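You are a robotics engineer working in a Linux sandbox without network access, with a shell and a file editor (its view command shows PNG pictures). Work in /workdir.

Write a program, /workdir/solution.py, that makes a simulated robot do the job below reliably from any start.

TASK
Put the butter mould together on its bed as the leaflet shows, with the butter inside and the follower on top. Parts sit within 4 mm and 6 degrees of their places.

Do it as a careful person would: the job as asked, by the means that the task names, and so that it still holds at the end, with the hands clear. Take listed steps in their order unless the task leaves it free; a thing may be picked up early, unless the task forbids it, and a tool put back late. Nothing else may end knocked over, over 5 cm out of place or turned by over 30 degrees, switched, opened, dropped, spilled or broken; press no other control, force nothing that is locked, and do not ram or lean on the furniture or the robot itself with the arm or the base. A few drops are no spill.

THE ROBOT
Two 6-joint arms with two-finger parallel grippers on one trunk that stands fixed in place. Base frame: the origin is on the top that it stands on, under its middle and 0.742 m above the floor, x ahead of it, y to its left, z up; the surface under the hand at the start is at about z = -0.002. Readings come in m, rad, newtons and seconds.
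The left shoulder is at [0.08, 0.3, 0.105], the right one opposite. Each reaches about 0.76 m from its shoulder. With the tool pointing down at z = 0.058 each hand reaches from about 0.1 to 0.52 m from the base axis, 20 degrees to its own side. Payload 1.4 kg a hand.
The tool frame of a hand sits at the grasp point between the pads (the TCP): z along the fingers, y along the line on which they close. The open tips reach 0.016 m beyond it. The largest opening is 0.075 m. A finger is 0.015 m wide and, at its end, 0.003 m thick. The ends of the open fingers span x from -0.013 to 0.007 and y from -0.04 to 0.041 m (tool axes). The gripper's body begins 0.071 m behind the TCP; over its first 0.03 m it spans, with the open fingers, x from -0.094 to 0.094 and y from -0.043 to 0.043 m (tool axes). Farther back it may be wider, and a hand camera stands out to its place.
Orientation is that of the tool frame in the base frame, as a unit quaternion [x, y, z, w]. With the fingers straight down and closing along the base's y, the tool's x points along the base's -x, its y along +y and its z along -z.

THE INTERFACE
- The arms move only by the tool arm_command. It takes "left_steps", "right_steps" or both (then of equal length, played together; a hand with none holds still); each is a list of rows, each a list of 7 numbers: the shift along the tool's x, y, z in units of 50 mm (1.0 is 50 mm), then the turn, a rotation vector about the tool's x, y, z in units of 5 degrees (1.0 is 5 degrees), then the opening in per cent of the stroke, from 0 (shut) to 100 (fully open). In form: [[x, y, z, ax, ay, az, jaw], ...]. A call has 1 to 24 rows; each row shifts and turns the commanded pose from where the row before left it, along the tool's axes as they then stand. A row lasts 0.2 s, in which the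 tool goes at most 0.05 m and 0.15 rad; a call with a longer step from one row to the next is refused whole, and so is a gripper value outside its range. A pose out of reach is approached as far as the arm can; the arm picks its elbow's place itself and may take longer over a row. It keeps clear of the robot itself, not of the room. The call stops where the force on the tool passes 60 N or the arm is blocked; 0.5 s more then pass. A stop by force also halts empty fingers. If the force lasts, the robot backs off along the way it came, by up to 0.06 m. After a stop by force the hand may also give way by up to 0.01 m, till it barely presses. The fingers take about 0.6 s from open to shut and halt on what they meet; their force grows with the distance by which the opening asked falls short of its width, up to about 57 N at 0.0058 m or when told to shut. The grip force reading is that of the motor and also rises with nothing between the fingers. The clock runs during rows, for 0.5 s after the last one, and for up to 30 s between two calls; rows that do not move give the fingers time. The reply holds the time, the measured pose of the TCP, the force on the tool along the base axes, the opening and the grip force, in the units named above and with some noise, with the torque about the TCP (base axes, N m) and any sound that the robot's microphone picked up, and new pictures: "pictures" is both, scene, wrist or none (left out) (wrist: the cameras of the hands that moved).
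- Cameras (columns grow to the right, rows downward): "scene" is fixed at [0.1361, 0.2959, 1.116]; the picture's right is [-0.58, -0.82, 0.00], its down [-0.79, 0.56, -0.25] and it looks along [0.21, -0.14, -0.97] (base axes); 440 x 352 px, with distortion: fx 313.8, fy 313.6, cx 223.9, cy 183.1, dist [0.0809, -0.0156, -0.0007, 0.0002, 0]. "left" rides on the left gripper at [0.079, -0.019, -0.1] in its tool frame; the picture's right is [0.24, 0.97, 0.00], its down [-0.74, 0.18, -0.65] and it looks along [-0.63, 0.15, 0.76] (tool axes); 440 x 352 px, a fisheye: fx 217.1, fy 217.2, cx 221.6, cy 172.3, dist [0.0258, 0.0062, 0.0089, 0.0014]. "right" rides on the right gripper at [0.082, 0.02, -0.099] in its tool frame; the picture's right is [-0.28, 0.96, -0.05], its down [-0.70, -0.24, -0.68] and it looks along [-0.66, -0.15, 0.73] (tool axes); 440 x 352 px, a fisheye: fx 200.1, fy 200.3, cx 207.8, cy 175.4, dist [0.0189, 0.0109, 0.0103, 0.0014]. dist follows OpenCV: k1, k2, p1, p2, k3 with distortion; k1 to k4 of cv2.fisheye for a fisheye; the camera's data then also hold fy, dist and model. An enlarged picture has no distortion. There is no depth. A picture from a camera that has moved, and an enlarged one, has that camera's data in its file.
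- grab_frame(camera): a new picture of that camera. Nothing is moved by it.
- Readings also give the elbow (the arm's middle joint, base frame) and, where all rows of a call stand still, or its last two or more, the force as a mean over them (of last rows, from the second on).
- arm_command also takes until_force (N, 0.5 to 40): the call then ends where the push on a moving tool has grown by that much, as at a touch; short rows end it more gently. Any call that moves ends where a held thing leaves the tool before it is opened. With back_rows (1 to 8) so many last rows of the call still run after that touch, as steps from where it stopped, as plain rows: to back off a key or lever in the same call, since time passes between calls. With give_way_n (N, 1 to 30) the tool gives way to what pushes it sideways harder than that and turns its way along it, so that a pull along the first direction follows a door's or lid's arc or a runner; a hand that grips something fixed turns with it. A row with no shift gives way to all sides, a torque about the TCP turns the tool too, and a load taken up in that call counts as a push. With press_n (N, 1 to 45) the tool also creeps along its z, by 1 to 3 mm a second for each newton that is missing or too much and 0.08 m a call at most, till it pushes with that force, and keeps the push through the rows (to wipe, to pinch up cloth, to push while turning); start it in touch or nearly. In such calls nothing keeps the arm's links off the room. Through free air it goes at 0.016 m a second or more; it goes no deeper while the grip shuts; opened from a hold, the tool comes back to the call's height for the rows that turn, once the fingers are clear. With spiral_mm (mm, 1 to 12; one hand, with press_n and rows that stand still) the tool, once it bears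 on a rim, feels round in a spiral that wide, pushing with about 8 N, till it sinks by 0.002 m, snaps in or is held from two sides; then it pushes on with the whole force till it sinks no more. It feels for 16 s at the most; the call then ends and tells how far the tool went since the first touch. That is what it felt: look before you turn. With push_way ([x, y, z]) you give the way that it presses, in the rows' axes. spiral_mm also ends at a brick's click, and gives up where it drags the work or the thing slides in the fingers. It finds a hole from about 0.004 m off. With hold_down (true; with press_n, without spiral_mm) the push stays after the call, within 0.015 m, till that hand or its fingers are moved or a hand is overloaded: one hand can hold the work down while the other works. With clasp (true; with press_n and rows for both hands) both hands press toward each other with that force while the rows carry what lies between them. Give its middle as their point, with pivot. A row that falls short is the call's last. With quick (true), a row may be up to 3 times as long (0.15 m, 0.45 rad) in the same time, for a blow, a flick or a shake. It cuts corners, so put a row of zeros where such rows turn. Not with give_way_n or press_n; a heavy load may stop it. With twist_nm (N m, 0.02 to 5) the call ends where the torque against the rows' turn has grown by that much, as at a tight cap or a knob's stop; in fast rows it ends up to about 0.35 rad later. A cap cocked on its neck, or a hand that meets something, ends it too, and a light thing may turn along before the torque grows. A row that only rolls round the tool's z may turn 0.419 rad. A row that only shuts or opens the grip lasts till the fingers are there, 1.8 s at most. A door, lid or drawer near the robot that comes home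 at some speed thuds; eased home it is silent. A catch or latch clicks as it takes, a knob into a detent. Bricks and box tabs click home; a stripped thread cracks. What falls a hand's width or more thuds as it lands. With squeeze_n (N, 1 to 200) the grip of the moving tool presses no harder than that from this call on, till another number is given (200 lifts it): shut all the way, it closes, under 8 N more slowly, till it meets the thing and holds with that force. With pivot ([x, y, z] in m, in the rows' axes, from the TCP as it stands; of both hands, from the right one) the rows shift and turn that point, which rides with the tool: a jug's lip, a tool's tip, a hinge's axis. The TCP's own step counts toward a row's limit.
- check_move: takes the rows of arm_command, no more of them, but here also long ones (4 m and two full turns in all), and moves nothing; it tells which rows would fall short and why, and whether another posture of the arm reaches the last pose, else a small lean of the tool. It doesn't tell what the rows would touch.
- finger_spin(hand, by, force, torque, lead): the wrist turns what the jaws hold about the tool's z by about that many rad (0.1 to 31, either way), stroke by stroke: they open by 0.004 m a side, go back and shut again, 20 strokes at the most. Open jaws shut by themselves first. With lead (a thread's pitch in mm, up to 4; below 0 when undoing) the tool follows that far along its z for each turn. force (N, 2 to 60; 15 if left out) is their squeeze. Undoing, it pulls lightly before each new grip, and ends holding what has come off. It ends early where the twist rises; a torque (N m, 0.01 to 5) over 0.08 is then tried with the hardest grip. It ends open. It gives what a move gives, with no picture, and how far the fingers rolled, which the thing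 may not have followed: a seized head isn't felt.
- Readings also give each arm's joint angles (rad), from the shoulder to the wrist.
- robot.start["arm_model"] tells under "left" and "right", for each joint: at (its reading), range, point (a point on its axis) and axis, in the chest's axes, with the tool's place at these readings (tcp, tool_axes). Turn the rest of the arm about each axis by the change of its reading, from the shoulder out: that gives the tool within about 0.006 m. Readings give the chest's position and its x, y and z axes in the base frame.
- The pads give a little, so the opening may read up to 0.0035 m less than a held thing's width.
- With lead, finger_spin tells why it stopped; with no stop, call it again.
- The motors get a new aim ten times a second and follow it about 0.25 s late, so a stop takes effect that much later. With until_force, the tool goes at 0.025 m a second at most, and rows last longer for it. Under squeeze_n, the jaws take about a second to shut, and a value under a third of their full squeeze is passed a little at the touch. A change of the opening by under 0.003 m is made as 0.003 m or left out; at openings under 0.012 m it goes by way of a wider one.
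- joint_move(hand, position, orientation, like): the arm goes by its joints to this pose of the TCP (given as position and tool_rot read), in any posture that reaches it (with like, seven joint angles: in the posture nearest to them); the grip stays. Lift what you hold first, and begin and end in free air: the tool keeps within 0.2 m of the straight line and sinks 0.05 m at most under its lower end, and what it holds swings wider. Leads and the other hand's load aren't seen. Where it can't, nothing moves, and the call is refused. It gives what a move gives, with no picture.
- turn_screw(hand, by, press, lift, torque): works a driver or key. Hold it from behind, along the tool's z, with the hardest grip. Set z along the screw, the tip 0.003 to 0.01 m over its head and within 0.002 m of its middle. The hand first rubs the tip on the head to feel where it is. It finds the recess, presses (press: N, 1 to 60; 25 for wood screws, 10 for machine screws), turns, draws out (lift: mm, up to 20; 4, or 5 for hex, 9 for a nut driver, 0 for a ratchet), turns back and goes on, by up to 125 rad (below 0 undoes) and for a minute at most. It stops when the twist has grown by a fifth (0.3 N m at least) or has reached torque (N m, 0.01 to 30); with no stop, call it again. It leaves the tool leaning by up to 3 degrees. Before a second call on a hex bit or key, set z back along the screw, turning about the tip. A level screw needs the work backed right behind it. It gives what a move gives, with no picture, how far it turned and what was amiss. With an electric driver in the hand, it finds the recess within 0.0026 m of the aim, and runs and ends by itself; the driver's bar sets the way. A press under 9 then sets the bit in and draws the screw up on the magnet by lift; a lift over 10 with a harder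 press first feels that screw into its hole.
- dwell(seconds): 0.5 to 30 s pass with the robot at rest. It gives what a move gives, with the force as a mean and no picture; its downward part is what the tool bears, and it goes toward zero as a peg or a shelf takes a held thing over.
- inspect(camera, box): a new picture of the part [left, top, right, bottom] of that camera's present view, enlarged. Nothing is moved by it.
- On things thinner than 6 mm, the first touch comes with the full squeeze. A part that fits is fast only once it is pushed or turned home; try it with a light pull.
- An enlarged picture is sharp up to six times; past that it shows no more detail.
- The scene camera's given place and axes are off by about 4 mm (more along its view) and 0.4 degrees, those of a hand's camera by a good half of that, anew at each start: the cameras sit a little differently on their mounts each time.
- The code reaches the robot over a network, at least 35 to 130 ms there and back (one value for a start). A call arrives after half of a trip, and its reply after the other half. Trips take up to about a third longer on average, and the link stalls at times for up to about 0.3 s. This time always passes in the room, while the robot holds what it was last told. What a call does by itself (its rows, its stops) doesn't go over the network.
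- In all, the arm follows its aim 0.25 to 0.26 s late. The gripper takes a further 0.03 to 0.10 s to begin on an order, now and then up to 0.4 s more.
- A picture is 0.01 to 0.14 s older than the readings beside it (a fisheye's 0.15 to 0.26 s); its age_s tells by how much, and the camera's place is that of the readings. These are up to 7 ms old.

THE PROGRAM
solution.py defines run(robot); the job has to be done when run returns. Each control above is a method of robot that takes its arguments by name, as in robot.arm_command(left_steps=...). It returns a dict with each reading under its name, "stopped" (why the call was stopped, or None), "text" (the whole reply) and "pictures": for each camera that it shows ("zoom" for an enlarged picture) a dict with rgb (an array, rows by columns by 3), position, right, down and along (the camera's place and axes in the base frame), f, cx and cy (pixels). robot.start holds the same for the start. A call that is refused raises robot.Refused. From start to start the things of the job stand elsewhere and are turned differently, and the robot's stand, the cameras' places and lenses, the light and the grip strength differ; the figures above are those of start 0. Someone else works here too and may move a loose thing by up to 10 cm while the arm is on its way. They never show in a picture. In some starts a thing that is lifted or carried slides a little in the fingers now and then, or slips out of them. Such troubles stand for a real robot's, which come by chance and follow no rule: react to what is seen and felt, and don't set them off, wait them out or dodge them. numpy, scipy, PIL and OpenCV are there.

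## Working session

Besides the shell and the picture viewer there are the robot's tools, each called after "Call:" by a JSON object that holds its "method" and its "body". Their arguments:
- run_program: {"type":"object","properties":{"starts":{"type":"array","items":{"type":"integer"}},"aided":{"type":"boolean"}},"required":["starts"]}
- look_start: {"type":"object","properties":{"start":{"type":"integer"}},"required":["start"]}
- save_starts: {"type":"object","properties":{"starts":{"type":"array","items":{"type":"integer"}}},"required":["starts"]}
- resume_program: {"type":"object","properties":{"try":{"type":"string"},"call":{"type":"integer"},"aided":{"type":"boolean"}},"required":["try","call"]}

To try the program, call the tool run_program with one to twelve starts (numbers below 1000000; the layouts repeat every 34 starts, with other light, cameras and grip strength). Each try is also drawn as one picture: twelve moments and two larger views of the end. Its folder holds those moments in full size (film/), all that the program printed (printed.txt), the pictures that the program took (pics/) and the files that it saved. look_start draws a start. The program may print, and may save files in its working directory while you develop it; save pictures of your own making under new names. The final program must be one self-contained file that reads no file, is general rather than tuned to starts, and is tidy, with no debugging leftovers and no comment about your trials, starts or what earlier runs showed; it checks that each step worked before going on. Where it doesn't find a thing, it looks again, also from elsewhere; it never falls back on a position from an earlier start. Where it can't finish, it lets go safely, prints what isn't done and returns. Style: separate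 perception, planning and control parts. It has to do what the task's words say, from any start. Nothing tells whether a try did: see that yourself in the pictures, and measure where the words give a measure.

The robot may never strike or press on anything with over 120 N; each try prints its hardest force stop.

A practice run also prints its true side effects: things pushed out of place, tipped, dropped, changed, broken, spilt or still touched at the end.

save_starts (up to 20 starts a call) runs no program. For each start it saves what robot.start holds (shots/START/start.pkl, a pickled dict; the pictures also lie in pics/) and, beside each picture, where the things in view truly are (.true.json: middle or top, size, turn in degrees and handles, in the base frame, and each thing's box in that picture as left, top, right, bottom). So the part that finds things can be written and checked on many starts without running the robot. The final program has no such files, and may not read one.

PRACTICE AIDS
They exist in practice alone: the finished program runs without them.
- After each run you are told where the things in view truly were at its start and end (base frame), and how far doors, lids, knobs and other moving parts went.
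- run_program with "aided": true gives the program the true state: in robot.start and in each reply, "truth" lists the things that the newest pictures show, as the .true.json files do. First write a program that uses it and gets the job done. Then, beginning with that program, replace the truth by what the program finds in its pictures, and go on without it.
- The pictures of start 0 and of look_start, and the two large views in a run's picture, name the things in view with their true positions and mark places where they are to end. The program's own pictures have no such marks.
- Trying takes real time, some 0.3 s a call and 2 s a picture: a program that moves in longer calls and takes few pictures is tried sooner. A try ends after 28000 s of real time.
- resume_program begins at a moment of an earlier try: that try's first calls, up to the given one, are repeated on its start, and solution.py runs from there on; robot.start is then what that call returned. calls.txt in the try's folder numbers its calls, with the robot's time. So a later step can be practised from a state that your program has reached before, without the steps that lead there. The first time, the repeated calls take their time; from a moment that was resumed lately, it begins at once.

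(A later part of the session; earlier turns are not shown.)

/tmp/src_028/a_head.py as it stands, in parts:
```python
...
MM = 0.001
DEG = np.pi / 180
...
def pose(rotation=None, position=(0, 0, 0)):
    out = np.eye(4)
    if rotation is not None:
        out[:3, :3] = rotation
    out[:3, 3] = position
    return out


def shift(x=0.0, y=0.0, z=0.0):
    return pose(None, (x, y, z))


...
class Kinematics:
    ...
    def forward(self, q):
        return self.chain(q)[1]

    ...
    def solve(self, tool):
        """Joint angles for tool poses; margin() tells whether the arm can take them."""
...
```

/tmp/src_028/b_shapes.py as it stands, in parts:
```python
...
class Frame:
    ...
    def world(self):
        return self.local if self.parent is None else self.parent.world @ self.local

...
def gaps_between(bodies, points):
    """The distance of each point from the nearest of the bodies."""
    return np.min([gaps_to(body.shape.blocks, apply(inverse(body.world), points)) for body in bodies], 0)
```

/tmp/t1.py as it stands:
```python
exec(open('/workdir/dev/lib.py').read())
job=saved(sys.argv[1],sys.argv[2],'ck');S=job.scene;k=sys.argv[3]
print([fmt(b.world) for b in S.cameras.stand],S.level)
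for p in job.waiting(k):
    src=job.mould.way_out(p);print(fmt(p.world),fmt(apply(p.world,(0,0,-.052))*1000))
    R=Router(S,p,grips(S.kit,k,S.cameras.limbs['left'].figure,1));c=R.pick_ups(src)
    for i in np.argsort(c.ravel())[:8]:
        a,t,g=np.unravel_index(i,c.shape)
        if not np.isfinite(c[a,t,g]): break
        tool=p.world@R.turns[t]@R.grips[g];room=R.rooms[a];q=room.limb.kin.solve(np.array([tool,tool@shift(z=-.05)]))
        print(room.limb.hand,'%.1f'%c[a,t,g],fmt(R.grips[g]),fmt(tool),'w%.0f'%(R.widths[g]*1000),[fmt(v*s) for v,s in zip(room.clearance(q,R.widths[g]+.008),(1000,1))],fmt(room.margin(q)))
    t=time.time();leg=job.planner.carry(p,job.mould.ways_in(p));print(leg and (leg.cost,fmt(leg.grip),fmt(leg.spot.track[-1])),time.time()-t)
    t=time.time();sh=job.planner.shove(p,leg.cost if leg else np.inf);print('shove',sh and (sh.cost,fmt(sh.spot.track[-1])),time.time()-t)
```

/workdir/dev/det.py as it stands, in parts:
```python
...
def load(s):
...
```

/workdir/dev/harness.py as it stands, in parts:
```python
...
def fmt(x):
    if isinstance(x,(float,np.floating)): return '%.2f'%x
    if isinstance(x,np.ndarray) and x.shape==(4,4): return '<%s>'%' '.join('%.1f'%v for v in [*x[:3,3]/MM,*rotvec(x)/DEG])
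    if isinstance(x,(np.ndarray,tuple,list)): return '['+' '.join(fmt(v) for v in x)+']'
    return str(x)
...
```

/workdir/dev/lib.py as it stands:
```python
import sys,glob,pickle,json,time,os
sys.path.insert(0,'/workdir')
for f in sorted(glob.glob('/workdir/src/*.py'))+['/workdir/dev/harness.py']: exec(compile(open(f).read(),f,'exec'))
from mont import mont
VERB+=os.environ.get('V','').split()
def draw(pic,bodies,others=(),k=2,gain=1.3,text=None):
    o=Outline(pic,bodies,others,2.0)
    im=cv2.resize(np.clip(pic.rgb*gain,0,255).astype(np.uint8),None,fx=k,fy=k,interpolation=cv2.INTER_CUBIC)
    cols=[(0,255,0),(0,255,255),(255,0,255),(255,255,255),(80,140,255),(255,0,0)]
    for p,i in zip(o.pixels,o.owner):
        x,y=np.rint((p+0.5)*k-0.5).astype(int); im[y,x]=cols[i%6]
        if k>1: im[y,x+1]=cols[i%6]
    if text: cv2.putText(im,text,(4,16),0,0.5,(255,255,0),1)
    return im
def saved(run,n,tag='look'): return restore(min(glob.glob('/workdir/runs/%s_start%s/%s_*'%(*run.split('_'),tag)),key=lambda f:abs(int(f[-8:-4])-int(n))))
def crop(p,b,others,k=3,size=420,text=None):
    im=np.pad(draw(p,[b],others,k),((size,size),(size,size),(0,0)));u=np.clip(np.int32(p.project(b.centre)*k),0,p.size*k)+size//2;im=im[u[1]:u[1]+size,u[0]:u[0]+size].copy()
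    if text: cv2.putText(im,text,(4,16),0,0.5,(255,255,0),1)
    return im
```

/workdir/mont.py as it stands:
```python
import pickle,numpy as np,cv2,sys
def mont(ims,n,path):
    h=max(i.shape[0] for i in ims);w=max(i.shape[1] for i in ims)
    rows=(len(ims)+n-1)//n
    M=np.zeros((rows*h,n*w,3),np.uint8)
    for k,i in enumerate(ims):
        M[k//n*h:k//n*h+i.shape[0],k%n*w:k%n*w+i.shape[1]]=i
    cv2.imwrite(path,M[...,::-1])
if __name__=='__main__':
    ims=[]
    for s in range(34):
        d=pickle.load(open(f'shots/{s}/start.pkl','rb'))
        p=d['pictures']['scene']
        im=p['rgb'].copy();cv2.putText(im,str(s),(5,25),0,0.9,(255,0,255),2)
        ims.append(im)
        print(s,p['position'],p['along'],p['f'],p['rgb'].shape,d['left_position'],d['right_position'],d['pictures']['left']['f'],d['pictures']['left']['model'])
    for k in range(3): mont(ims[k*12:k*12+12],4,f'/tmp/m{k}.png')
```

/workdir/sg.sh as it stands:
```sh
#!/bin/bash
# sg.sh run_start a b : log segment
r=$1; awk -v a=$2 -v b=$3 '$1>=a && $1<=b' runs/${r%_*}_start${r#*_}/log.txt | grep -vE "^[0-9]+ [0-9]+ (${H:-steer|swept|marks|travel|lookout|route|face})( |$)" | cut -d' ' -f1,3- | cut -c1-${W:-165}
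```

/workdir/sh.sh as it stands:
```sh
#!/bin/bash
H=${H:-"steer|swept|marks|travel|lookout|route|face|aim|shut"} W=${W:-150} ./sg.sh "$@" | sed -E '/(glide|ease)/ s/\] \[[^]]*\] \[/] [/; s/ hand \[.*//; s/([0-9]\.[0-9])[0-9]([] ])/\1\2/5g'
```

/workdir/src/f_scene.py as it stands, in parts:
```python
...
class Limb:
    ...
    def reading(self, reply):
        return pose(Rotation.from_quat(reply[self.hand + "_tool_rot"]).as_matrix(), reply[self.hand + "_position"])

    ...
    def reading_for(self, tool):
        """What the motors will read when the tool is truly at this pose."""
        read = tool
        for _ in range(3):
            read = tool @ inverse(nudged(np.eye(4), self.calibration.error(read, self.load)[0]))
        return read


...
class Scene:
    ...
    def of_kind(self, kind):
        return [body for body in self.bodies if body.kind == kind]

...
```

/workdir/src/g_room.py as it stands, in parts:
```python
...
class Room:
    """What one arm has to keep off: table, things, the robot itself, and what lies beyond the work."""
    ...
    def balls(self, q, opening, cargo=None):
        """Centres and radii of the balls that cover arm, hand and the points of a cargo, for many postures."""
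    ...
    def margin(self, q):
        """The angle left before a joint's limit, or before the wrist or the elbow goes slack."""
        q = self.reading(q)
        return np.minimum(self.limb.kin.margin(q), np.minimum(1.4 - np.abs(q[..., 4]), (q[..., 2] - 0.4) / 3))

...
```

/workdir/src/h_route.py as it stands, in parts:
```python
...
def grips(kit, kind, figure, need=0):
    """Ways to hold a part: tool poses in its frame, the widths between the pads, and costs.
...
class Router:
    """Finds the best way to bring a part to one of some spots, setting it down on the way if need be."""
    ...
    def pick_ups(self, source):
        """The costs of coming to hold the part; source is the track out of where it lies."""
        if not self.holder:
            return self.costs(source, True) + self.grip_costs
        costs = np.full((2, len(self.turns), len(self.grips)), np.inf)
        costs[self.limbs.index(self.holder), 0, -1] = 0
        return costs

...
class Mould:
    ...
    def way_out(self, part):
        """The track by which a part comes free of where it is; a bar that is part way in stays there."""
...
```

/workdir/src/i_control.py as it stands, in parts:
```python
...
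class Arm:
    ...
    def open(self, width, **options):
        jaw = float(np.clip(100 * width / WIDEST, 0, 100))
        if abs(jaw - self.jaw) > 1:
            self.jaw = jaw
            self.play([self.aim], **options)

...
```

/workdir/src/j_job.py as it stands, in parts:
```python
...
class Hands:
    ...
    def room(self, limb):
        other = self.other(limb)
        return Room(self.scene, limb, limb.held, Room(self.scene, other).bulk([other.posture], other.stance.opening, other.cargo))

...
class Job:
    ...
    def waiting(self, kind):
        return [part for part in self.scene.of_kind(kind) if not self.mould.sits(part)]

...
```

```bash
cd /workdir && ./sh.sh 052_353 600 700 | cut -c1-170 | head -70; ls runs/052_start353 | tr '\n' ' ' | cut -c1-900
```

```text
602 look pin  4 0.52 435 0.45 0.87 all 0.58 body [0.7 0.1 0.1 -0.1 0.2 0.2]
602 released pin [[[0.44 0.52 0.19] 0.31]]
609 look bar  4 0.41 605 0.84 0.70 all 0.60 body [-0.9 0.8 -1.3 -0.1 -0.4 -0.3]
609 LEG pin right 17.29 <8.7 5.0 -43.6 110.4 29.6 -110.4> <112.6 224.4 6.2 -74.5 -56.9 -84.1> <159.6 -88.7 6.9 -102.8 -59.3 -135.3>
614 look pin  2 0.56 177 0.60 1.00 all 0.56 body [0.2 -0.0 0.4 -1.2 1.1 -0.1]
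616 glide [0.13 -0.48 0.64 -0.02 0.0 -0.1] [1.4 1.7 0.2]
618 look pin  2 0.59 147 0.53 0.66 all 0.53 body [0.0 0.2 0.1 -0.1 0.0 0.0]
623 glide [-2.53 1.54 -8.29 0.34 -0.1 0.1] [3.2 -1.8 5.1]
623 TROUBLE the right hand is held up
628 glide [0.03 -1.53 2.55 0.38 0.1 -0.0] [0.0 0.3 -0.2]
634 look pin  3 0.58 313 0.00 0.00 all 0.55 body [-0.0 0.3 -0.3 0.0 -0.2 0.0]
634 LEG pin left 19.24 <10.0 -1.0 -22.8 69.3 -69.3 -69.3> <113.2 224.4 6.5 -74.7 -55.6 -85.6> <161.9 -64.1 6.9 -110.8 -14.6 -126.4>
641 look pin  3 0.61 346 0.78 1.00 all 0.62 body [0.9 -0.2 0.2 -0.3 -0.1 0.3]
643 TEXT left hand out of reach, approached as far as the arm can: row 2 (row 2: the arm would meet the robot's body; short by 0.009 m and 0.0 rad)
644 TEXT left hand out of reach, approached as far as the arm can: row 1 (row 1: the arm would meet the robot's body; short by 0.004 m and 0.0 rad)
644 TROUBLE a pose was out of reach
647 glide [-0.32 -1.51 0.01 0.13 0.1 0.1] [0.5 0.8 -0.1]
656 look pin  4 0.52 293 0.85 0.99 all 0.57 body [-0.9 -0.0 -0.2 0.5 0.0 -0.0]
656 LEG pin right 20.34 <8.6 4.9 -44.4 105.0 28.1 -114.6> <112.9 224.5 6.5 -74.6 -55.7 -85.5> <271.3 -80.4 6.9 -74.9 -74.9 -116.7>
661 look pin  2 0.56 187 0.67 1.00 all 0.57 body [0.0 -0.0 0.7 -0.2 0.6 0.2]
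664 glide [-0.93 -0.29 -0.15 -0.06 0.0 -0.2] [-0.7 0.0 0.2]
666 look pin  2 0.56 134 0.59 0.65 all 0.53 body [-0.2 -0.0 0.2 0.1 -0.1 0.0]
669 glide [0.15 0.07 0.27 -0.04 -0.1 0.0] [-0.6 0.2 -0.6]
674 glide [-1.06 0.85 -8.97 0.27 -0.0 0.1] [2.2 -3.1 6.1]
674 TROUBLE the right hand is held up
679 glide [-0.46 0.35 1.11 0.26 0.1 0.0] [-0.7 0.2 -0.4]
684 look pin  2 0.62 258 0.00 0.00 all 0.62 body [0.2 0.3 -0.2 -0.1 -0.2 -0.0]
684 LEG pin left 22.59 <10.0 -1.0 -22.8 69.3 -69.3 -69.3> <113.3 225.0 6.6 -74.6 -55.5 -85.8> <219.6 -28.7 6.9 -102.3 -27.4 -116.7>
690 look pin  3 0.59 344 0.80 1.00 all 0.61 body [1.0 -0.3 -0.2 -0.1 -0.2 0.3]
692 glide [-0.59 -0.17 -1.35 -0.24 -0.2 -0.0] [0.3 -0.6 0.5]
694 look pin  2 0.59 341 0.77 1.00 all 0.62 body [-0.1 0.1 -0.1 0.0 -0.1 0.1]
695 glide [-0.33 0.19 -0.29 -0.21 -0.1 -0.1] [-0.5 -0.4 0.1]
696 TEXT left hand out of reach, approached as far as the arm can: row 1 (row 1: the arm would meet the robot's body; short by 0.008 m and 0.0 rad)
696 TROUBLE a pose was out of reach
699 glide [0.69 -0.72 1.37 0.16 0.0 0.0] [0.2 -0.6 -0.1]
calls.txt ck_0043.pkl ck_0075.pkl ck_0147.pkl ck_0195.pkl ck_0262.pkl ck_0331.pkl ck_0401.pkl ck_0464.pkl ck_0519.pkl ck_0544.pkl ck_0602.pkl ck_0609.pkl ck_0634.pkl ck_0656.pkl ck_0684.pkl ck_0708.pkl ck_0734.pkl ck_0759.pkl ck_0785.pkl ck_0810.pkl ck_0836.pkl ck_0869.pkl film film.png log.txt look_0082.pkl look_0089.pkl look_0100.pkl look_0105.pkl look_0114.pkl look_0141.pkl look_0147.pkl look_0153.pkl look_0158.pkl look_0168.pkl look_0175.pkl look_0181.pkl look_0189.pkl look_0195.pkl look_0202.pkl look_0210.pkl look_0217.pkl look_0223.pkl look_0230.pkl look_0256.pkl look_0262.pkl look_0271.pkl look_0276.pkl look_0286.pkl look_0291.pkl look_0297.pkl look_0325.pkl look_0331.pkl look_0338.pkl look_0343.pkl look_0350.pkl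 look_0355.pkl look_0362.pkl look_0395.pkl look_0401.pkl look_0408.pkl look_0413.pkl look_0422.pkl look_0427.pkl look_0433.pkl look_0458.pkl look_0464.pkl look_0471.pkl lo
```

```bash
cd /workdir && cat dev/look.py; OMP_NUM_THREADS=1 python dev/look.py 052_353 614 618 694; sed -n '/^class Figure/,$p' src/c_kit.py
```

```text
# usage: look.py run_dir n1 n2 ...   (re-measures saved looks, draws overlays)
exec(open('/workdir/dev/lib.py').read())
VERB+=os.environ.get('V','').split();ims=[]
for n in sys.argv[1:]:
    if '_' in n: RUN=n;continue
    S,b,limb,doubt,P=restore(min(glob.glob('runs/%s_start%s/look_*'%tuple(RUN.split('_'))),key=lambda f:abs(int(f[-8:-4])-int(n))))
    t=time.time();ok=S.measure(b,limb,doubt,P) if not os.environ.get('RAW') else 0;print(n,ok,'%.1fs'%(time.time()-t),fmt(inverse(S.bed.local)@b.world))
    row=[draw(p,[b]+[m for m in S.marks() if m is not b],S.bodies,1,text=n) for p in P]
    ims+=row+[row[0]*0]*(4-len(row))
mont(ims,4,'/tmp/a.png')
614 True 0.6s <145.1 -211.4 -12.9 13.7 -81.2 15.9>
618 True 0.4s <144.9 -211.1 -12.8 13.6 -81.2 15.8>
694 True 0.4s <145.0 -211.0 -12.1 13.3 -81.7 16.0>
class Figure:
    """The bulk of one arm: solids that hide things from a camera, and balls that keep it off them."""

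    FINGER = np.array([(16, -3, 7, 3), (-15, -29, 10, 7.5), (-37, -49, 12, 17), (-48, -66, 13, 22),
                       (-54, -90, 13, 24), (-71, -92, 13, 24)], float)     # z, least x, most x, thickness
    FINGER_EDGES = np.array([[(-1.4, -0.05, 15.8), (-5, -0.3, 13), (-16.1, -0.35, 0), (-33.9, 0.8, -20), (-48.9, 1.8, -37)],
                             [(6.2, 0.3, 15.9), (8.5, 2.0, 12), (7.7, 4.55, 0), (8.3, 7.1, -15), (8.1, 13.8, -30)]])
    PALM = robot_shape([(-100, 12), (-45, 45), (-92, -62)], [(-75, -13), (-31, 31), (-200, -92)])
    LINKS = [robot_shape([(-33, 33), (-38, 38), (-35, 295)]),
             robot_shape([(-92, -28), (-32, 32), (0, 280)], [(-92, 38), (-48, 48), (-38, 75)]),
             robot_shape([(-92, 36), (-38, 38), (-112, 35)])]
    CAMERA = robot_shape([(-16, 16), (-16, 16), (-20, 14)])

    def __init__(self, hand, mount):
        self.kin, self.mount = Kinematics(hand), mount
        self.fingers = {sign: self.finger(sign) for sign in (-1, 1)}
        self.gloves = {sign: self.glove(sign) for sign in (-1, 1)}
        self.stalk = Shape()
        ends = np.array([(-20, 0, -120), mount[:3, 3] / MM - (0, 0, 5)])
        self.stalk.solid([end + (0, y, z) for end in ends for y in (-7, 7) for z in (-7, 7)], ROBOT, False)
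        self.stalk.finish()

    @classmethod
    def finger(cls, sign):
        """The part of a finger by whose outline its own camera finds its place."""
        shape, edges = Shape(1.0, 1.0), cls.FINGER_EDGES * (1, sign, 1)
        shape.line(*edges[:, 0])
        for i in range(edges.shape[1] - 1):
            inner, outer = edges[:, i:i + 2]
            shape.solid([*inner, *outer, *(outer * (1, 0.1, 1))], ROBOT, False)
            shape.line(*inner)
            shape.line(*outer)
        return shape.finish()

    @classmethod
    def glove(cls, sign):
        shape = Shape()
        for upper, lower in zip(cls.FINGER, cls.FINGER[1:]):
            shape.solid([(x, sign * y, z + 0.5) for z, x0, x1, thick in (upper, lower)
                         for x in (x0 - 1, x1) for y in (-0.4, thick + 0.5)], ROBOT, False)
        return shape.finish()

    def link_poses(self, q):
        q = np.asarray(q, float)
        points = self.kin.chain(q)[0]
        out = np.zeros(q.shape[:-1] + (3, 4, 4))
        out[..., :3, :3] = axis_turns(2, q[..., :1]) @ axis_turns(1, np.cumsum(q[..., 1:4], -1))
        out[..., :3, 3], out[..., 3, 3] = points[..., [0, 1, 3], :], 1
        return out

    def hand_balls(self, opening):
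        """Centres (tool frame) and radii of balls that cover the hand, with some room to spare."""
        balls = []
        for z in (14.5, 10, 4, -4, -14, -26, -38, -50, -62):
            x0, x1, thick = (np.interp(-z, -self.FINGER[:, 0], self.FINGER[:, i]) for i in (1, 2, 3))
            r = thick / 2
            for x in np.linspace(x0 + r, x1 - r, int((x1 - x0) / max(thick, 9)) + 1):
                balls += [(x, sign * (opening / MM / 2 + r), z, r + (15 - z) * 0.07) for sign in (-1, 1)]
        balls += [(x, y, -80, 22) for x in (-84, -44, -4) for y in (-29, 0, 29)]
        balls += [(-50, 0, -112, 45), (-44, 0, -140, 40), (-44, 0, -170, 45)]
        camera = self.mount[:3, 3] / MM
        balls += [(*camera, 25), (*(0.65 * camera + (-7, 0, -45)), 14), (*(0.35 * camera + (-13, 0, -80)), 14)]
        return np.array(balls) * MM

    def arm_balls(self, q):
        """Centres (world) and radii of balls that cover upper arm, forearm and wrist."""
        local = np.array([(0, 0, 70, 45), (0, 0, 135, 42), (0, 0, 200, 42), (1, 0, 0, 58), (1, -55, 40, 55),
                          (1, -60, 110, 42), (1, -60, 175, 42), (2, 0, -74, 50), (2, -55, -55, 48), (2, -60, 0, 50)])
        poses = self.link_poses(q)[..., local[:, 0], :3, :]
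        centres = poses[..., 3] + (poses[..., 0] * local[:, 1:2] + poses[..., 2] * local[:, 2:3]) * MM
        return centres, local[:, 3] * MM


def robot_stand():
    """The arms' feet and the mast between them."""
    foot = robot_shape([(-44, 44), (-107, 107), (-20, -3)], *[[(-x, x), (-y, y), (0, 75)] for x, y in ((37, 20), (30, 30), (20, 37))],
                       *[[(-x, x + 12), (-y, y), (72, 138)] for x, y in ((40, 28), (30, 40), (18, 48))],
                       guards=[[(-36, 36), (-100, 100), (-10, 53)]])
    mast = robot_shape(*[[(-x, x), (-y, y), (-10, 70)] for x, y in ((50, 18), (38, 38), (18, 50))], [(-40, 28), (-28, 28), (0, 130)])
    pole = robot_shape([(-22, 22), (-22, 22), (0, 750)])
    return [Body("robot", foot, shift(*Kinematics(hand).foot)) for hand in HANDS] + [
        Body("robot", mast), Body("robot", pole, shift(z=0.08) @ turn(y=-16 * DEG))]
```

View /tmp/a.png

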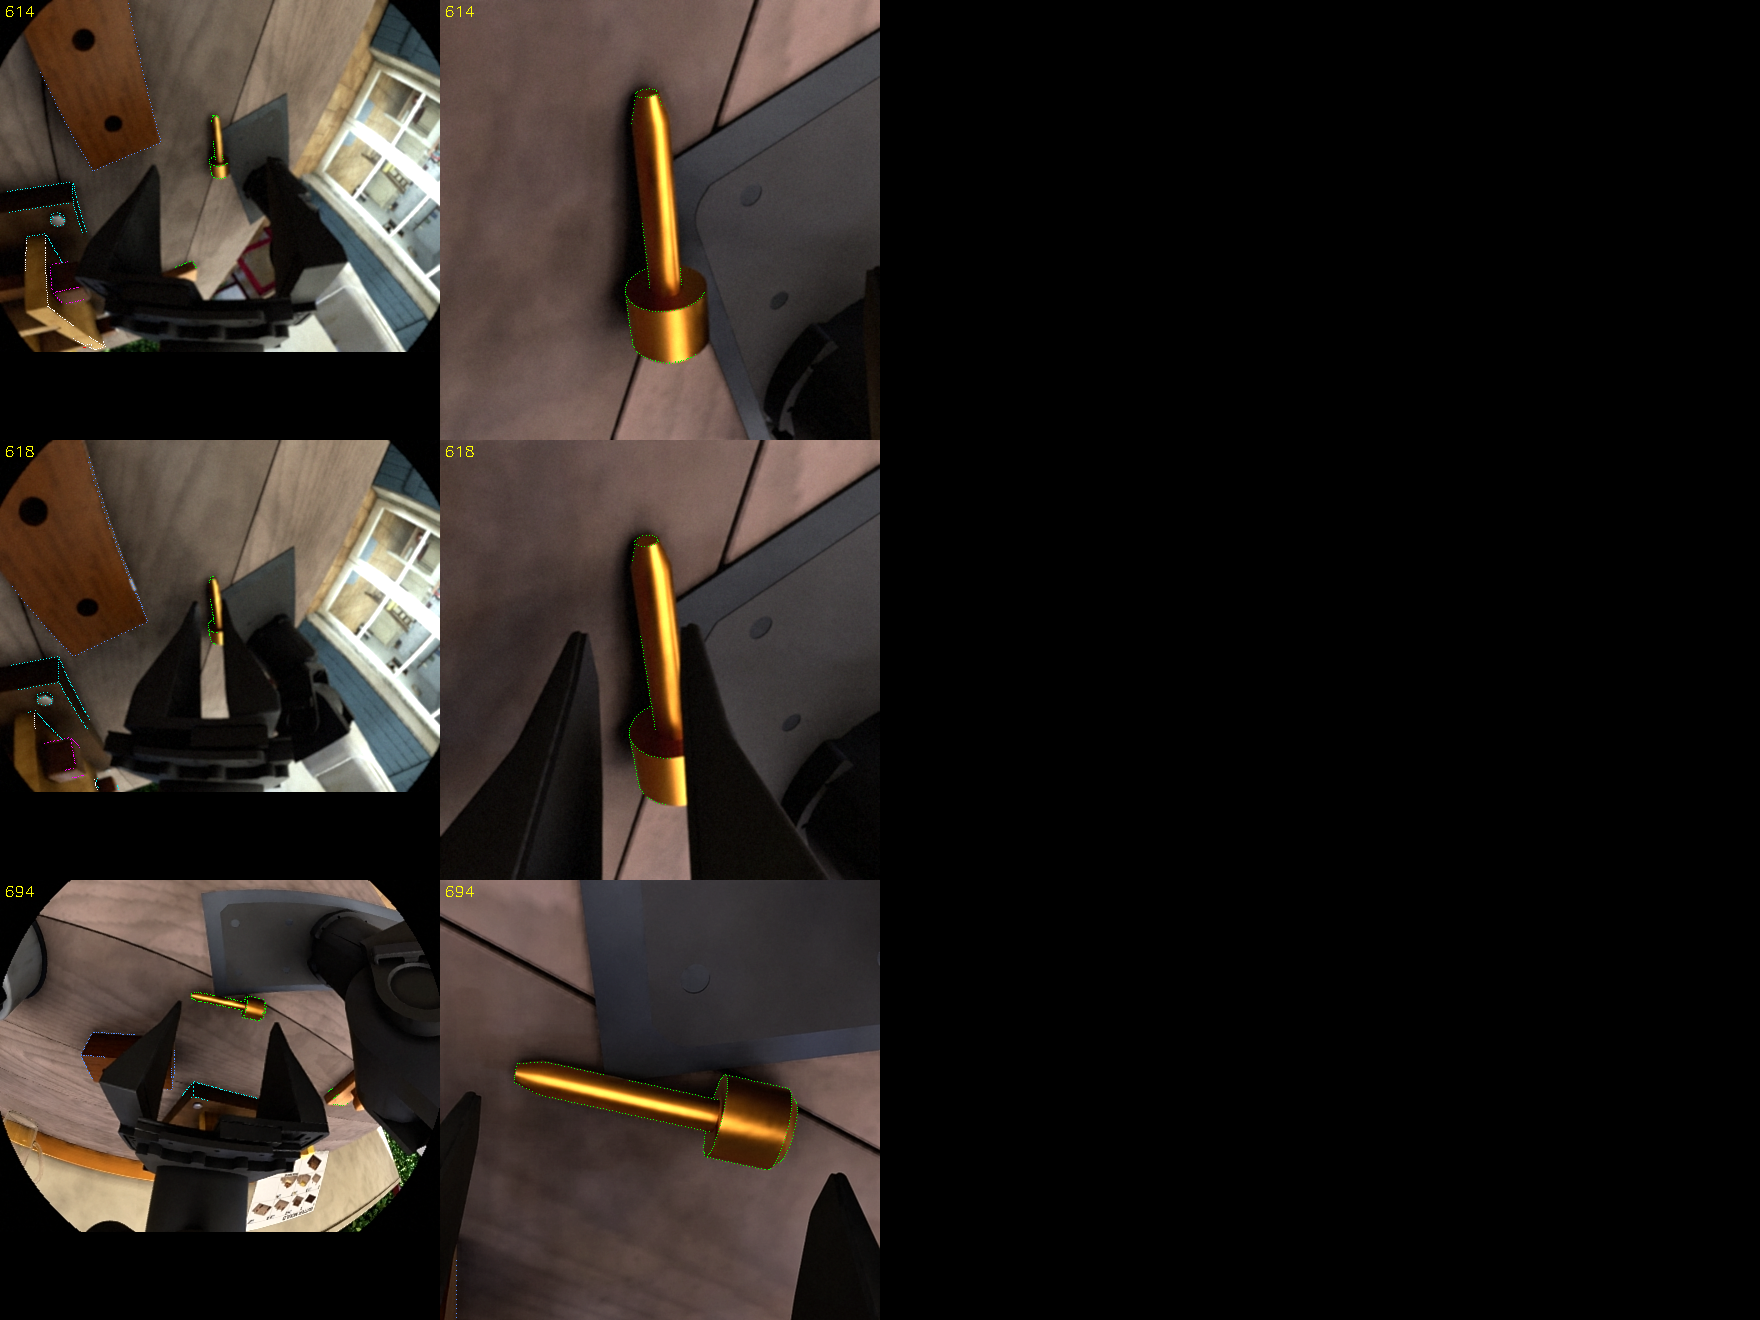

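Call:
{"method": "save_starts", "body": {"starts": [47,81,149,183,251,285,319,387]}}

```text
shots/47: start.pkl, pics/000_scene.true.json, pics/000_right.true.json, pics/000_left.true.json
shots/81: start.pkl, pics/000_scene.true.json, pics/000_right.true.json, pics/000_left.true.json
shots/149: start.pkl, pics/000_scene.true.json, pics/000_right.true.json, pics/000_left.true.json
shots/183: start.pkl, pics/000_scene.true.json, pics/000_right.true.json, pics/000_left.true.json
shots/251: start.pkl, pics/000_scene.true.json, pics/000_right.true.json, pics/000_left.true.json
shots/285: start.pkl, pics/000_scene.true.json, pics/000_right.true.json, pics/000_left.true.json
shots/319: start.pkl, pics/000_scene.true.json, pics/000_right.true.json, pics/000_left.true.json
shots/387: start.pkl, pics/000_scene.true.json, pics/000_right.true.json, pics/000_left.true.json
```

```bash
cd /workdir && cat dev/lib.py | head -50; ls shots/47 shots/47/pics; python - <<'EOF'
import json,glob
for s in (13,47,81,115,149,183,217,251,285,319,387):
    seen={}
    for f in glob.glob(f'shots/{s}/pics/*.true.json')+glob.glob(f'shots/{s}/*.true.json'):
        d=json.load(open(f)); d=d if isinstance(d,list) else d.get('things',d)
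        for t in d: seen[t['name']]=t
    print(s,[(k,[round(v*1000) for v in (t.get('middle') or t.get('top'))],t.get('turn')) for k,t in seen.items() if 'pin' in k])
EOF
```

```text
import sys,glob,pickle,json,time,os
sys.path.insert(0,'/workdir')
for f in sorted(glob.glob('/workdir/src/*.py'))+['/workdir/dev/harness.py']: exec(compile(open(f).read(),f,'exec'))
from mont import mont
VERB+=os.environ.get('V','').split()
def draw(pic,bodies,others=(),k=2,gain=1.3,text=None):
    o=Outline(pic,bodies,others,2.0)
    im=cv2.resize(np.clip(pic.rgb*gain,0,255).astype(np.uint8),None,fx=k,fy=k,interpolation=cv2.INTER_CUBIC)
    cols=[(0,255,0),(0,255,255),(255,0,255),(255,255,255),(80,140,255),(255,0,0)]
    for p,i in zip(o.pixels,o.owner):
        x,y=np.rint((p+0.5)*k-0.5).astype(int); im[y,x]=cols[i%6]
        if k>1: im[y,x+1]=cols[i%6]
    if text: cv2.putText(im,text,(4,16),0,0.5,(255,255,0),1)
    return im
def saved(run,n,tag='look'): return restore(min(glob.glob('/workdir/runs/%s_start%s/%s_*'%(*run.split('_'),tag)),key=lambda f:abs(int(f[-8:-4])-int(n))))
def crop(p,b,others,k=3,size=420,text=None):
    im=np.pad(draw(p,[b],others,k),((size,size),(size,size),(0,0)));u=np.clip(np.int32(p.project(b.centre)*k),0,p.size*k)+size//2;im=im[u[1]:u[1]+size,u[0]:u[0]+size].copy()
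    if text: cv2.putText(im,text,(4,16),0,0.5,(255,255,0),1)
    return im
shots/47:
pics
start.pkl

shots/47/pics:
000_left.json
000_left.png
000_left.true.json
000_right.json
000_right.png
000_right.true.json
000_scene.json
000_scene.png
000_scene.true.jsonTraceback (most recent call last):
  File "<stdin>", line 7, in <module>
TypeError: 'NoneType' object is not iterable
```

```bash
cd /workdir && head -c 600 shots/47/pics/000_scene.true.json; echo; python - <<'EOF'
import json,glob
def things(f):
    d=json.load(open(f))
    if isinstance(d,dict): d=d.get('things') or []
    return d or []
for s in (13,47,81,115,149,183,217,251,285,319,387):
    seen={}
    for f in glob.glob(f'shots/{s}/pics/*.true.json'):
        for t in things(f): seen[t['name']]=t
    print(s,[(k,[round(v*1000) for v in (t.get('middle') or t.get('top'))],t.get('turn')) for k,t in seen.items() if 'pin' in k])
EOF
ls -d runs/*start{13,115,217,353}
```

```text
{"time_s": 0.0, "things": [{"name": "long mould side", "centre": [0.523, 0.079, 0.038], "size": [0.217, 0.016, 0.068], "yaw": -131.0, "tilt": 0, "foot_top_z": [0.004, 0.072], "box": [219, 122, 287, 145]}, {"name": "short mould end", "centre": [0.513, 0.164, 0.034], "size": [0.071, 0.012, 0.06], "yaw": 48.0, "tilt": 0, "foot_top_z": [0.004, 0.064], "box": [221, 143, 243, 156]}, {"name": "tie bar", "centre": [0.355, -0.011, 0.012], "size": [0.027, 0.143, 0.025], "yaw": -120.0, "tilt": 0, "foot_top_z": [-0.001, 0.024], "box": [298, 145, 310, 187]}, {"name": "brass pin", "centre": [0.193, 0.205, 0
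runs/010_start115
runs/027_start353
runs/030_start353
runs/052_start353Traceback (most recent call last):
  File "<stdin>", line 10, in <module>
TypeError: 'NoneType' object is not iterable
ls: cannot access 'runs/*start13': No such file or directory
ls: cannot access 'runs/*start217': No such file or directory
```

```bash
cd /workdir && python - <<'EOF'
import json,glob
def things(f):
    d=json.load(open(f))
    return d.get('things') or []
for s in (13,47,81,115,149,183,217,251,285,319,387):
    seen={}
    for f in glob.glob(f'shots/{s}/pics/*.true.json'):
        for t in things(f): seen[t['name'],str(t.get('centre'))]=t
    print(s,[(k[0],[round(v*1000) for v in t['centre']],t.get('yaw'),t.get('tilt')) for k,t in seen.items() if 'pin' in k[0]])
for r in ('010_start115','052_start353'):
    T=json.load(open(f'runs/{r}/truth.json'));seen={}
    for n,tt in T:
        for t in tt or []:
            if 'brass' in t['name'] and n<120: seen[str(t['centre'])]=(n,t['centre'],t['yaw'],t['tilt'])
    print(r,list(seen.values()))
EOF
```

```text
13 [('brass pin', [192, 207, 6], 23.0, 82), ('brass pin', [104, 199, 6], 161.0, 82), ('pin holder', [153, 93, 16], -105.0, 0)]
47 [('brass pin', [193, 205, 6], 23.0, 82), ('brass pin', [104, 199, 6], 161.0, 82), ('pin holder', [153, 93, 16], -105.0, 0)]
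81 [('brass pin', [104, 198, 6], 161.0, 82), ('pin holder', [153, 93, 16], -105.0, 0)]
115 []
149 [('brass pin', [193, 205, 6], 23.0, 82), ('brass pin', [104, 199, 6], 161.0, 82), ('pin holder', [153, 93, 16], -105.0, 0)]
183 [('brass pin', [193, 205, 6], 23.0, 82), ('brass pin', [104, 199, 6], 161.0, 82), ('pin holder', [153, 93, 16], -105.0, 0)]
217 [('brass pin', [193, 205, 6], 23.0, 82), ('brass pin', [104, 199, 6], 161.0, 82), ('pin holder', [153, 93, 16], -105.0, 0)]
251 [('brass pin', [193, 206, 6], 23.0, 82), ('brass pin', [104, 199, 6], 161.0, 82), ('pin holder', [153, 93, 16], -105.0, 0)]
285 [('brass pin', [193, 206, 6], 23.0, 82), ('brass pin', [104, 198, 6], 161.0, 82), ('pin holder', [153, 93, 16], -105.0, 0)]
319 [('brass pin', [193, 206, 6], 23.0, 82), ('brass pin', [104, 199, 6], 161.0, 82), ('pin holder', [153, 93, 16], -105.0, 0)]
387 [('brass pin', [192, 207, 6], 23.0, 82), ('brass pin', [104, 198, 6], 161.0, 82), ('pin holder', [153, 93, 16], -105.0, 0)]Traceback (most recent call last):
  File "<stdin>", line 11, in <module>
FileNotFoundError: [Errno 2] No such file or directory: 'runs/010_start115/truth.json'
```

```bash
cd /workdir && OMP_NUM_THREADS=1 python /tmp/t1.py 052_353 609 pin; grep -n "pin" src/c_kit.py | cut -c1-220; sed -n '/^class Kinematics/,/def chain/p' src/a_head.py; sed -n '/def limits/,/^class/p' src/a_head.py
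```

```text
['<60.0 300.0 0.0 0.0 0.0 0.0>', '<60.0 -300.0 0.0 0.0 0.0 0.0>', '<0.0 0.0 0.0 0.0 0.0 0.0>', '<0.0 0.0 80.0 0.0 -16.0 0.0>'] -0.0034123499707442006
<112.6 224.4 6.2 -74.5 -56.9 -84.1> [99.02 174.58 -0.09]
right 11.2 <-10.0 0.0 -43.6 0.0 90.0 0.0> <105.8 180.3 9.5 100.6 -127.4 -40.5> w7 ['[-2.43 20.73]', '[1.69 0.00]'] [0.16 0.12]
right 11.3 <-9.9 0.0 -44.4 0.0 85.0 0.0> <105.5 179.5 9.3 100.7 -130.6 -45.7> w7 ['[-2.86 18.21]', '[1.72 0.00]'] [0.24 0.22]
right 11.5 <-8.6 0.0 -47.7 0.0 65.0 0.0> <102.0 177.1 8.7 -93.2 127.6 44.4> w7 ['[-2.61 0.96]', '[1.58 1.78]'] [0.43 0.45]
right 11.7 <-9.7 0.0 -45.3 0.0 80.0 0.0> <105.2 178.8 9.0 100.6 -133.7 -51.1> w7 ['[-3.24 16.54]', '[1.75 0.00]'] [0.30 0.29]
right 12.2 <-9.1 0.0 -46.9 0.0 70.0 0.0> <102.3 177.8 9.2 -96.9 131.0 41.1> w7 ['[-3.73 15.94]', '[1.57 0.24]'] [0.39 0.40]
right 13.1 <-9.9 0.0 -44.4 0.0 85.0 0.0> <107.5 179.2 7.7 92.3 -119.2 -59.4> w7 ['[-4.04 5.67]', '[1.96 0.00]'] [0.23 0.20]
right 13.2 <-10.0 0.0 -43.6 0.0 90.0 0.0> <107.8 180.0 7.9 93.2 -115.9 -54.4> w7 ['[-3.62 10.76]', '[1.91 0.00]'] [0.15 0.07]
right 13.3 <-9.4 0.0 -46.1 0.0 75.0 0.0> <104.8 178.0 8.7 100.3 -136.7 -56.6> w7 ['[-4.46 15.35]', '[1.78 0.00]'] [0.35 0.36]
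(np.float64(17.288815787844907), '<8.7 5.0 -43.6 110.4 29.6 -110.4>', '<159.6 -88.7 6.9 -102.8 -59.3 -135.3>') 8.37426471710205
shove None 7.472773313522339
7:    y toward the pin holes. A part's origin is in the middle of its underside; a bar's lies under
8:    its head, with x toward the tip, and a pin's in its head, with z away from the tip.
11:    MASSES = dict(side=0.14, end=0.03, bar=0.03, pin=0.05, butter=0.22, follower=0.08, block=0.08)
15:        spacings = dict(bed=2, holder=3, side=1.5, end=1.5, bar=1, pin=0.7, butter=2, follower=1.5, block=2)
17:        self.pinched_butter = self.butter(Shape(scale, 2), 50.7)
18:        self.pinched_butter.hue = self.shapes["butter"].hue
67:    def pin(shape):
101:                    pin=[self.at(x, 55.3, 41.6) for x in (-82, 82)],
110:        if kind == "pin":
121:        laid = dict(pin=[(0, -82.5), (180, 0), (0, -110), (0, -62)], block=[(0, 0), (90, 0), (0, 90)]).get(kind, [(0, 0)])
class Kinematics:
    """One arm. Its joints are swing, shoulder, elbow, wrist pitch, wrist yaw and roll."""

    SHOULDER_OUT, SHOULDER_HEIGHT = 0.02, 0.105
    UPPER, FORE, FORE_BEND, WRIST = 0.264, 0.25224, 0.24017, 0.074
    TOOL = np.array([0.0441, 0.0, 0.16625])
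    LOW = np.array([-2.58, -1.535, 0.30, -1.535, -1.535, -2.059])
    HIGH = np.array([2.58, 2.059, 3.05, 1.535, 1.535, 2.059])

    def __init__(self, hand):
        self.side = 1 if hand == "left" else -1
        self.foot = np.array([0.06, 0.3 * self.side, 0.0])
        self.offsets = np.zeros(6)      # from the joints' readings to their true angles

    def limits(self):
        """The lowest and highest readings; the true angles have to keep within the joints' ranges as well."""
        return self.LOW - np.minimum(self.offsets, 0), self.HIGH - np.maximum(self.offsets, 0)

    def chain(self, q):
    def limits(self):
        """The lowest and highest readings; the true angles have to keep within the joints' ranges as well."""
        return self.LOW - np.minimum(self.offsets, 0), self.HIGH - np.maximum(self.offsets, 0)

    def chain(self, q):
        """Shoulder, elbow, wrist pitch and wrist yaw points, and the tool pose."""
        q = np.asarray(q, float)
        out = np.stack([np.cos(q[..., 0]), np.sin(q[..., 0]), 0 * q[..., 0]], -1)
        points = [self.foot + self.SHOULDER_OUT * out + self.SHOULDER_HEIGHT * UP]
        pitch = q[..., 1] + q[..., 2] + q[..., 3]
        links = ((self.UPPER, q[..., 1]), (self.FORE, q[..., 1] + q[..., 2] - self.FORE_BEND), (self.WRIST, pitch))
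        for length, angle in links:
            points.append(points[-1] + length * (np.sin(angle)[..., None] * out + np.cos(angle)[..., None] * UP))
        tool = np.zeros(q.shape[:-1] + (4, 4))
        tool[..., :3, :3] = (axis_turns(2, q[..., 0]) @ axis_turns(1, pitch)
                             @ axis_turns(0, q[..., 4]) @ axis_turns(2, q[..., 5]))
        tool[..., :3, 3] = points[-1] + tool[..., :3, :3] @ self.TOOL
        tool[..., 3, 3] = 1
        return np.stack(points, -2), tool

    def forward(self, q):
        return self.chain(q)[1]

    def jacobian(self, q):
        """The tool's twist for a turn of each joint, as columns."""
        return twist_between(self.forward(q), self.forward(q + 1e-5 * np.eye(6))).T / 1e-5

    def solve(self, tool):
        """Joint angles for tool poses; margin() tells whether the arm can take them."""
        wrist = tool[..., :3, 3] - tool[..., :3, :3] @ self.TOOL - self.foot
        swing = np.arctan2(wrist[..., 1], wrist[..., 0])
        r = axis_turns(2, -swing) @ tool[..., :3, :3]
        pitch = np.arctan2(r[..., 0, 2], r[..., 2, 2]) % (2 * np.pi)
        yaw = -np.arcsin(np.clip(r[..., 1, 2], -1, 1))
        roll = np.arctan2(r[..., 1, 0], r[..., 1, 1])
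        out = norm(wrist[..., :2]) - self.SHOULDER_OUT - self.WRIST * np.sin(pitch)
        up = wrist[..., 2] - self.SHOULDER_HEIGHT - self.WRIST * np.cos(pitch)
        cosine = (out ** 2 + up ** 2 - self.UPPER ** 2 - self.FORE ** 2) / (2 * self.UPPER * self.FORE)
        bend = np.arccos(np.clip(cosine, -1, 1)) - np.maximum(cosine - 1, 0)
        shoulder = np.arctan2(out, up) - np.arctan2(self.FORE * np.sin(bend), self.UPPER + self.FORE * np.cos(bend))
        elbow = bend + self.FORE_BEND
        return np.stack([swing, shoulder, elbow, pitch - shoulder - elbow, yaw, roll], -1)

    def margin(self, q):
        """The angle left to the nearest joint limit; negative where out of reach."""
        low, high = self.limits()
        return np.minimum(q - low, high - q).min(-1)
```

```bash
cd /workdir && cat > /tmp/t2.py <<'EOF'
exec(open('/workdir/dev/lib.py').read())
job=saved('052_353',609,'ck');S=job.scene;k='pin'
p=job.waiting(k)[0];src=job.mould.way_out(p)
print([(b.kind,fmt(b.world)) for b in S.bodies if b.kind in('block','butter','follower','holder','slab')])
for rm in (0,1):
  if rm: S.bodies.remove(S.of_kind('block')[0])
  R=Router(S,p,grips(S.kit,k,S.cameras.limbs['left'].figure,1));c=R.pick_ups(src);seen=set()
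  for i in np.argsort(c.ravel())[:200]:
    a,t,g=np.unravel_index(i,c.shape)
    if not np.isfinite(c[a,t,g]): break
    tool=p.world@R.turns[t]@R.grips[g];room=R.rooms[a];q=room.limb.kin.solve(np.array([tool,tool@shift(z=-.05)]))
    key=(a,t,R.widths[g])
    if key in seen and len(seen)>3: continue
    seen.add(key)
    ce,ra=room.balls(q[:1],R.widths[g]+.008);ce=ce[0]
    gs=[(b.kind[:3],'%.0f'%((gaps_between([b],ce[1:])-ra[1:]).min()*1000)) for b in room.bodies if (gaps_between([b],ce[1:])-ra[1:]).min()<.015]
    rd,sz=room.balls(room.reading(q[:1]),R.widths[g]+.008);ap=gaps_between(room.shunned[:3],rd[0])-sz
    print(room.limb.hand,'%.1f'%c[a,t,g],'w%.0f'%(R.widths[g]*1000),'at %.0f'%(R.grips[g][2,3]*1000),'roll %.0f lean %.0f'%(np.arcsin(tool[2,1])/DEG,np.arcsin(tool[2,0])/DEG),'table %.1f'%((ce[:,2]-ra-S.level).min()*1000),gs,'read %.0f'%(ap[10:].min()*1000),fmt(room.margin(q)))
  print()
EOF
OMP_NUM_THREADS=1 python /tmp/t2.py
```

```text
[('holder', '<524.1 86.6 -3.8 0.1 -0.2 -131.7>'), ('butter', '<568.0 357.9 5.2 -0.6 -0.1 -107.3>'), ('follower', '<280.2 410.0 -3.4 0.7 -0.1 -24.4>'), ('block', '<155.3 95.6 13.2 0.1 -0.3 -104.9>')]
right 11.2 w7 at -44 roll 30 lean -7 table -6.4 [('blo', '6'), ('rob', '3')] read 14 [0.16 0.12]
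right 11.3 w7 at -44 roll 30 lean -11 table -6.9 [('blo', '2'), ('rob', '4')] read 16 [0.24 0.22]
right 11.5 w7 at -48 roll 15 lean -31 table -6.6 [('blo', '9'), ('rob', '2'), ('rob', '12')] read 11 [0.43 0.45]
right 11.7 w7 at -45 roll 30 lean -16 table -7.2 [('blo', '-2'), ('rob', '5')] read 15 [0.30 0.29]
right 12.2 w7 at -47 roll 15 lean -26 table -6.3 [('blo', '10'), ('rob', '-1')] read 12 [0.39 0.40]
right 13.1 w7 at -44 roll 45 lean -10 table -8.0 [('blo', '-4'), ('rob', '6')] read 17 [0.23 0.20]
right 13.2 w7 at -44 roll 45 lean -7 table -7.6 [('blo', '2'), ('rob', '6')] read 16 [0.15 0.07]
right 13.3 w7 at -46 roll 30 lean -20 table -7.6 [('blo', '-4'), ('rob', '5')] read 14 [0.35 0.36]
right 13.4 w7 at -46 roll 15 lean -21 table -6.0 [('blo', '11'), ('rob', '-1')] read 11 [0.34 0.34]

left 7.1 w62 at -23 roll 7 lean 15 table -4.0 [('rob', '8')] read 8 [0.47 0.26]
right 8.5 w62 at -23 roll 7 lean 15 table -4.0 [('rob', '8')] read 8 [0.24 0.20]
right 11.2 w7 at -44 roll 30 lean -7 table -6.4 [('rob', '3')] read 14 [0.16 0.12]
right 11.3 w7 at -44 roll 30 lean -11 table -6.9 [('rob', '4')] read 16 [0.24 0.22]
right 11.5 w7 at -48 roll 15 lean -31 table -6.6 [('rob', '2'), ('rob', '12')] read 11 [0.43 0.45]
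right 12.9 w7 at -44 roll 45 lean -10 table -8.0 [('rob', '6')] read 17 [0.23 0.20]
```

```bash
cd /workdir && sed -n '643,644p;696,697p' runs/052_start353/calls.txt | cut -c1-300; cat > /tmp/t3.py <<'EOF'
exec(open('/workdir/dev/lib.py').read())
for n in (641,694):
    S,p,limb,doubt,P=saved('052_353',n)
    room=Room(S,limb,p)
    def show(name,q,w):
        rd,sz=room.balls(q[None],w);ap=gaps_between(room.shunned[:3],rd[0])-sz;i=ap[10:].argmin()+10
        print(n,name,'gap %.1f'%(ap[i]*1000),'ball',fmt(rd[0][i]*1000),sz[i],fmt(limb.kin.forward(q)))
    show('now',limb.kin.solve(limb.stance.read),limb.stance.opening)
    g=pose(Rotation.from_rotvec(np.array([69.3,-69.3,-69.3])*DEG).as_matrix(),np.array([10,-1,-22.8])*MM)
    for b in (.05,.037,.028,.008,0):
        T=p.world@g@shift(z=-b);show('back %.0f'%(b*1000),limb.kin.solve(limb.reading_for(T)),.075);show('  rough',room.reading(limb.kin.solve(T)),.075)
    print('lean',np.arcsin(T[2,0])/DEG,limb.stance.opening)
EOF
OMP_NUM_THREADS=1 python /tmp/t3.py
```

```text
643 732.6 s arm_command
644 733.3 s arm_command
696 860.2 s arm_command
697 861.1 s arm_command
641 now gap 9.7 ball [107.26 217.81 53.98] 0.001643871 <98.5 178.0 64.4 28.7 172.3 8.6>
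641 back 50 gap 9.4 ball [106.97 218.77 54.47] 0.001643871 <98.2 178.9 64.6 28.7 172.2 9.3>
641   rough gap 9.5 ball [114.05 235.96 122.44] 0.01739 <106.8 195.1 54.8 28.4 171.5 10.1>
641 back 37 gap 7.2 ball [106.34 220.40 52.16] 0.0031409678 <98.7 180.6 51.8 28.7 172.2 9.3>
641   rough gap 8.4 ball [114.65 237.56 109.79] 0.01739 <107.4 196.8 42.1 28.4 171.5 10.2>
641 back 28 gap 5.5 ball [105.83 221.51 51.28] 0.004281613 <99.0 181.9 42.9 28.7 172.2 9.3>
641   rough gap 7.6 ball [115.06 238.67 101.06] 0.01739 <107.9 197.9 33.4 28.3 171.5 10.2>
641 back 8 gap 1.3 ball [106.26 224.86 53.85] 0.008995 <99.8 184.6 23.2 28.7 172.2 9.4>
641   rough gap 6.0 ball [115.96 241.18 81.71] 0.01739 <108.8 200.5 14.0 28.3 171.5 10.3>
641 back 0 gap 0.2 ball [107.51 226.81 58.29] 0.012437273 <100.1 185.7 15.3 28.7 172.2 9.5>
641   rough gap 5.5 ball [116.31 242.19 74.00] 0.01739 <109.2 201.5 6.2 28.3 171.5 10.3>
lean -0.020242712815786483 0.075
694 now gap 5.5 ball [105.78 219.67 53.68] 0.004281613 <99.6 182.5 45.4 29.1 172.7 9.8>
694 back 50 gap 9.9 ball [107.22 219.28 55.72] 0.001643871 <98.3 179.4 65.8 29.2 172.4 9.4>
694   rough gap 9.5 ball [114.58 236.23 123.49] 0.01739 <106.8 195.5 55.8 28.8 171.8 10.2>
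694 back 37 gap 7.4 ball [106.56 220.88 53.40] 0.0031409678 <98.7 181.2 52.9 29.1 172.4 9.5>
694   rough gap 8.4 ball [115.11 237.83 110.84] 0.01739 <107.4 197.2 43.1 28.8 171.8 10.2>
694 back 28 gap 5.7 ball [106.02 221.97 52.51] 0.004281613 <99.0 182.4 44.1 29.1 172.4 9.5>
694   rough gap 7.6 ball [115.47 238.95 102.10] 0.01739 <107.7 198.3 34.4 28.7 171.8 10.3>
694 back 8 gap 1.6 ball [106.44 225.26 55.05] 0.008995 <99.6 185.1 24.3 29.1 172.4 9.5>
694   rough gap 6.0 ball [116.27 241.46 82.74] 0.01739 <108.6 200.9 15.0 28.7 171.8 10.3>
694 back 0 gap 0.9 ball [107.70 227.17 59.48] 0.012437273 <99.9 186.2 16.4 29.1 172.4 9.6>
694   rough gap 5.4 ball [116.58 242.48 75.03] 0.01739 <108.9 201.9 7.3 28.7 171.8 10.4>
lean 0.32742142618810677 0.0699
```

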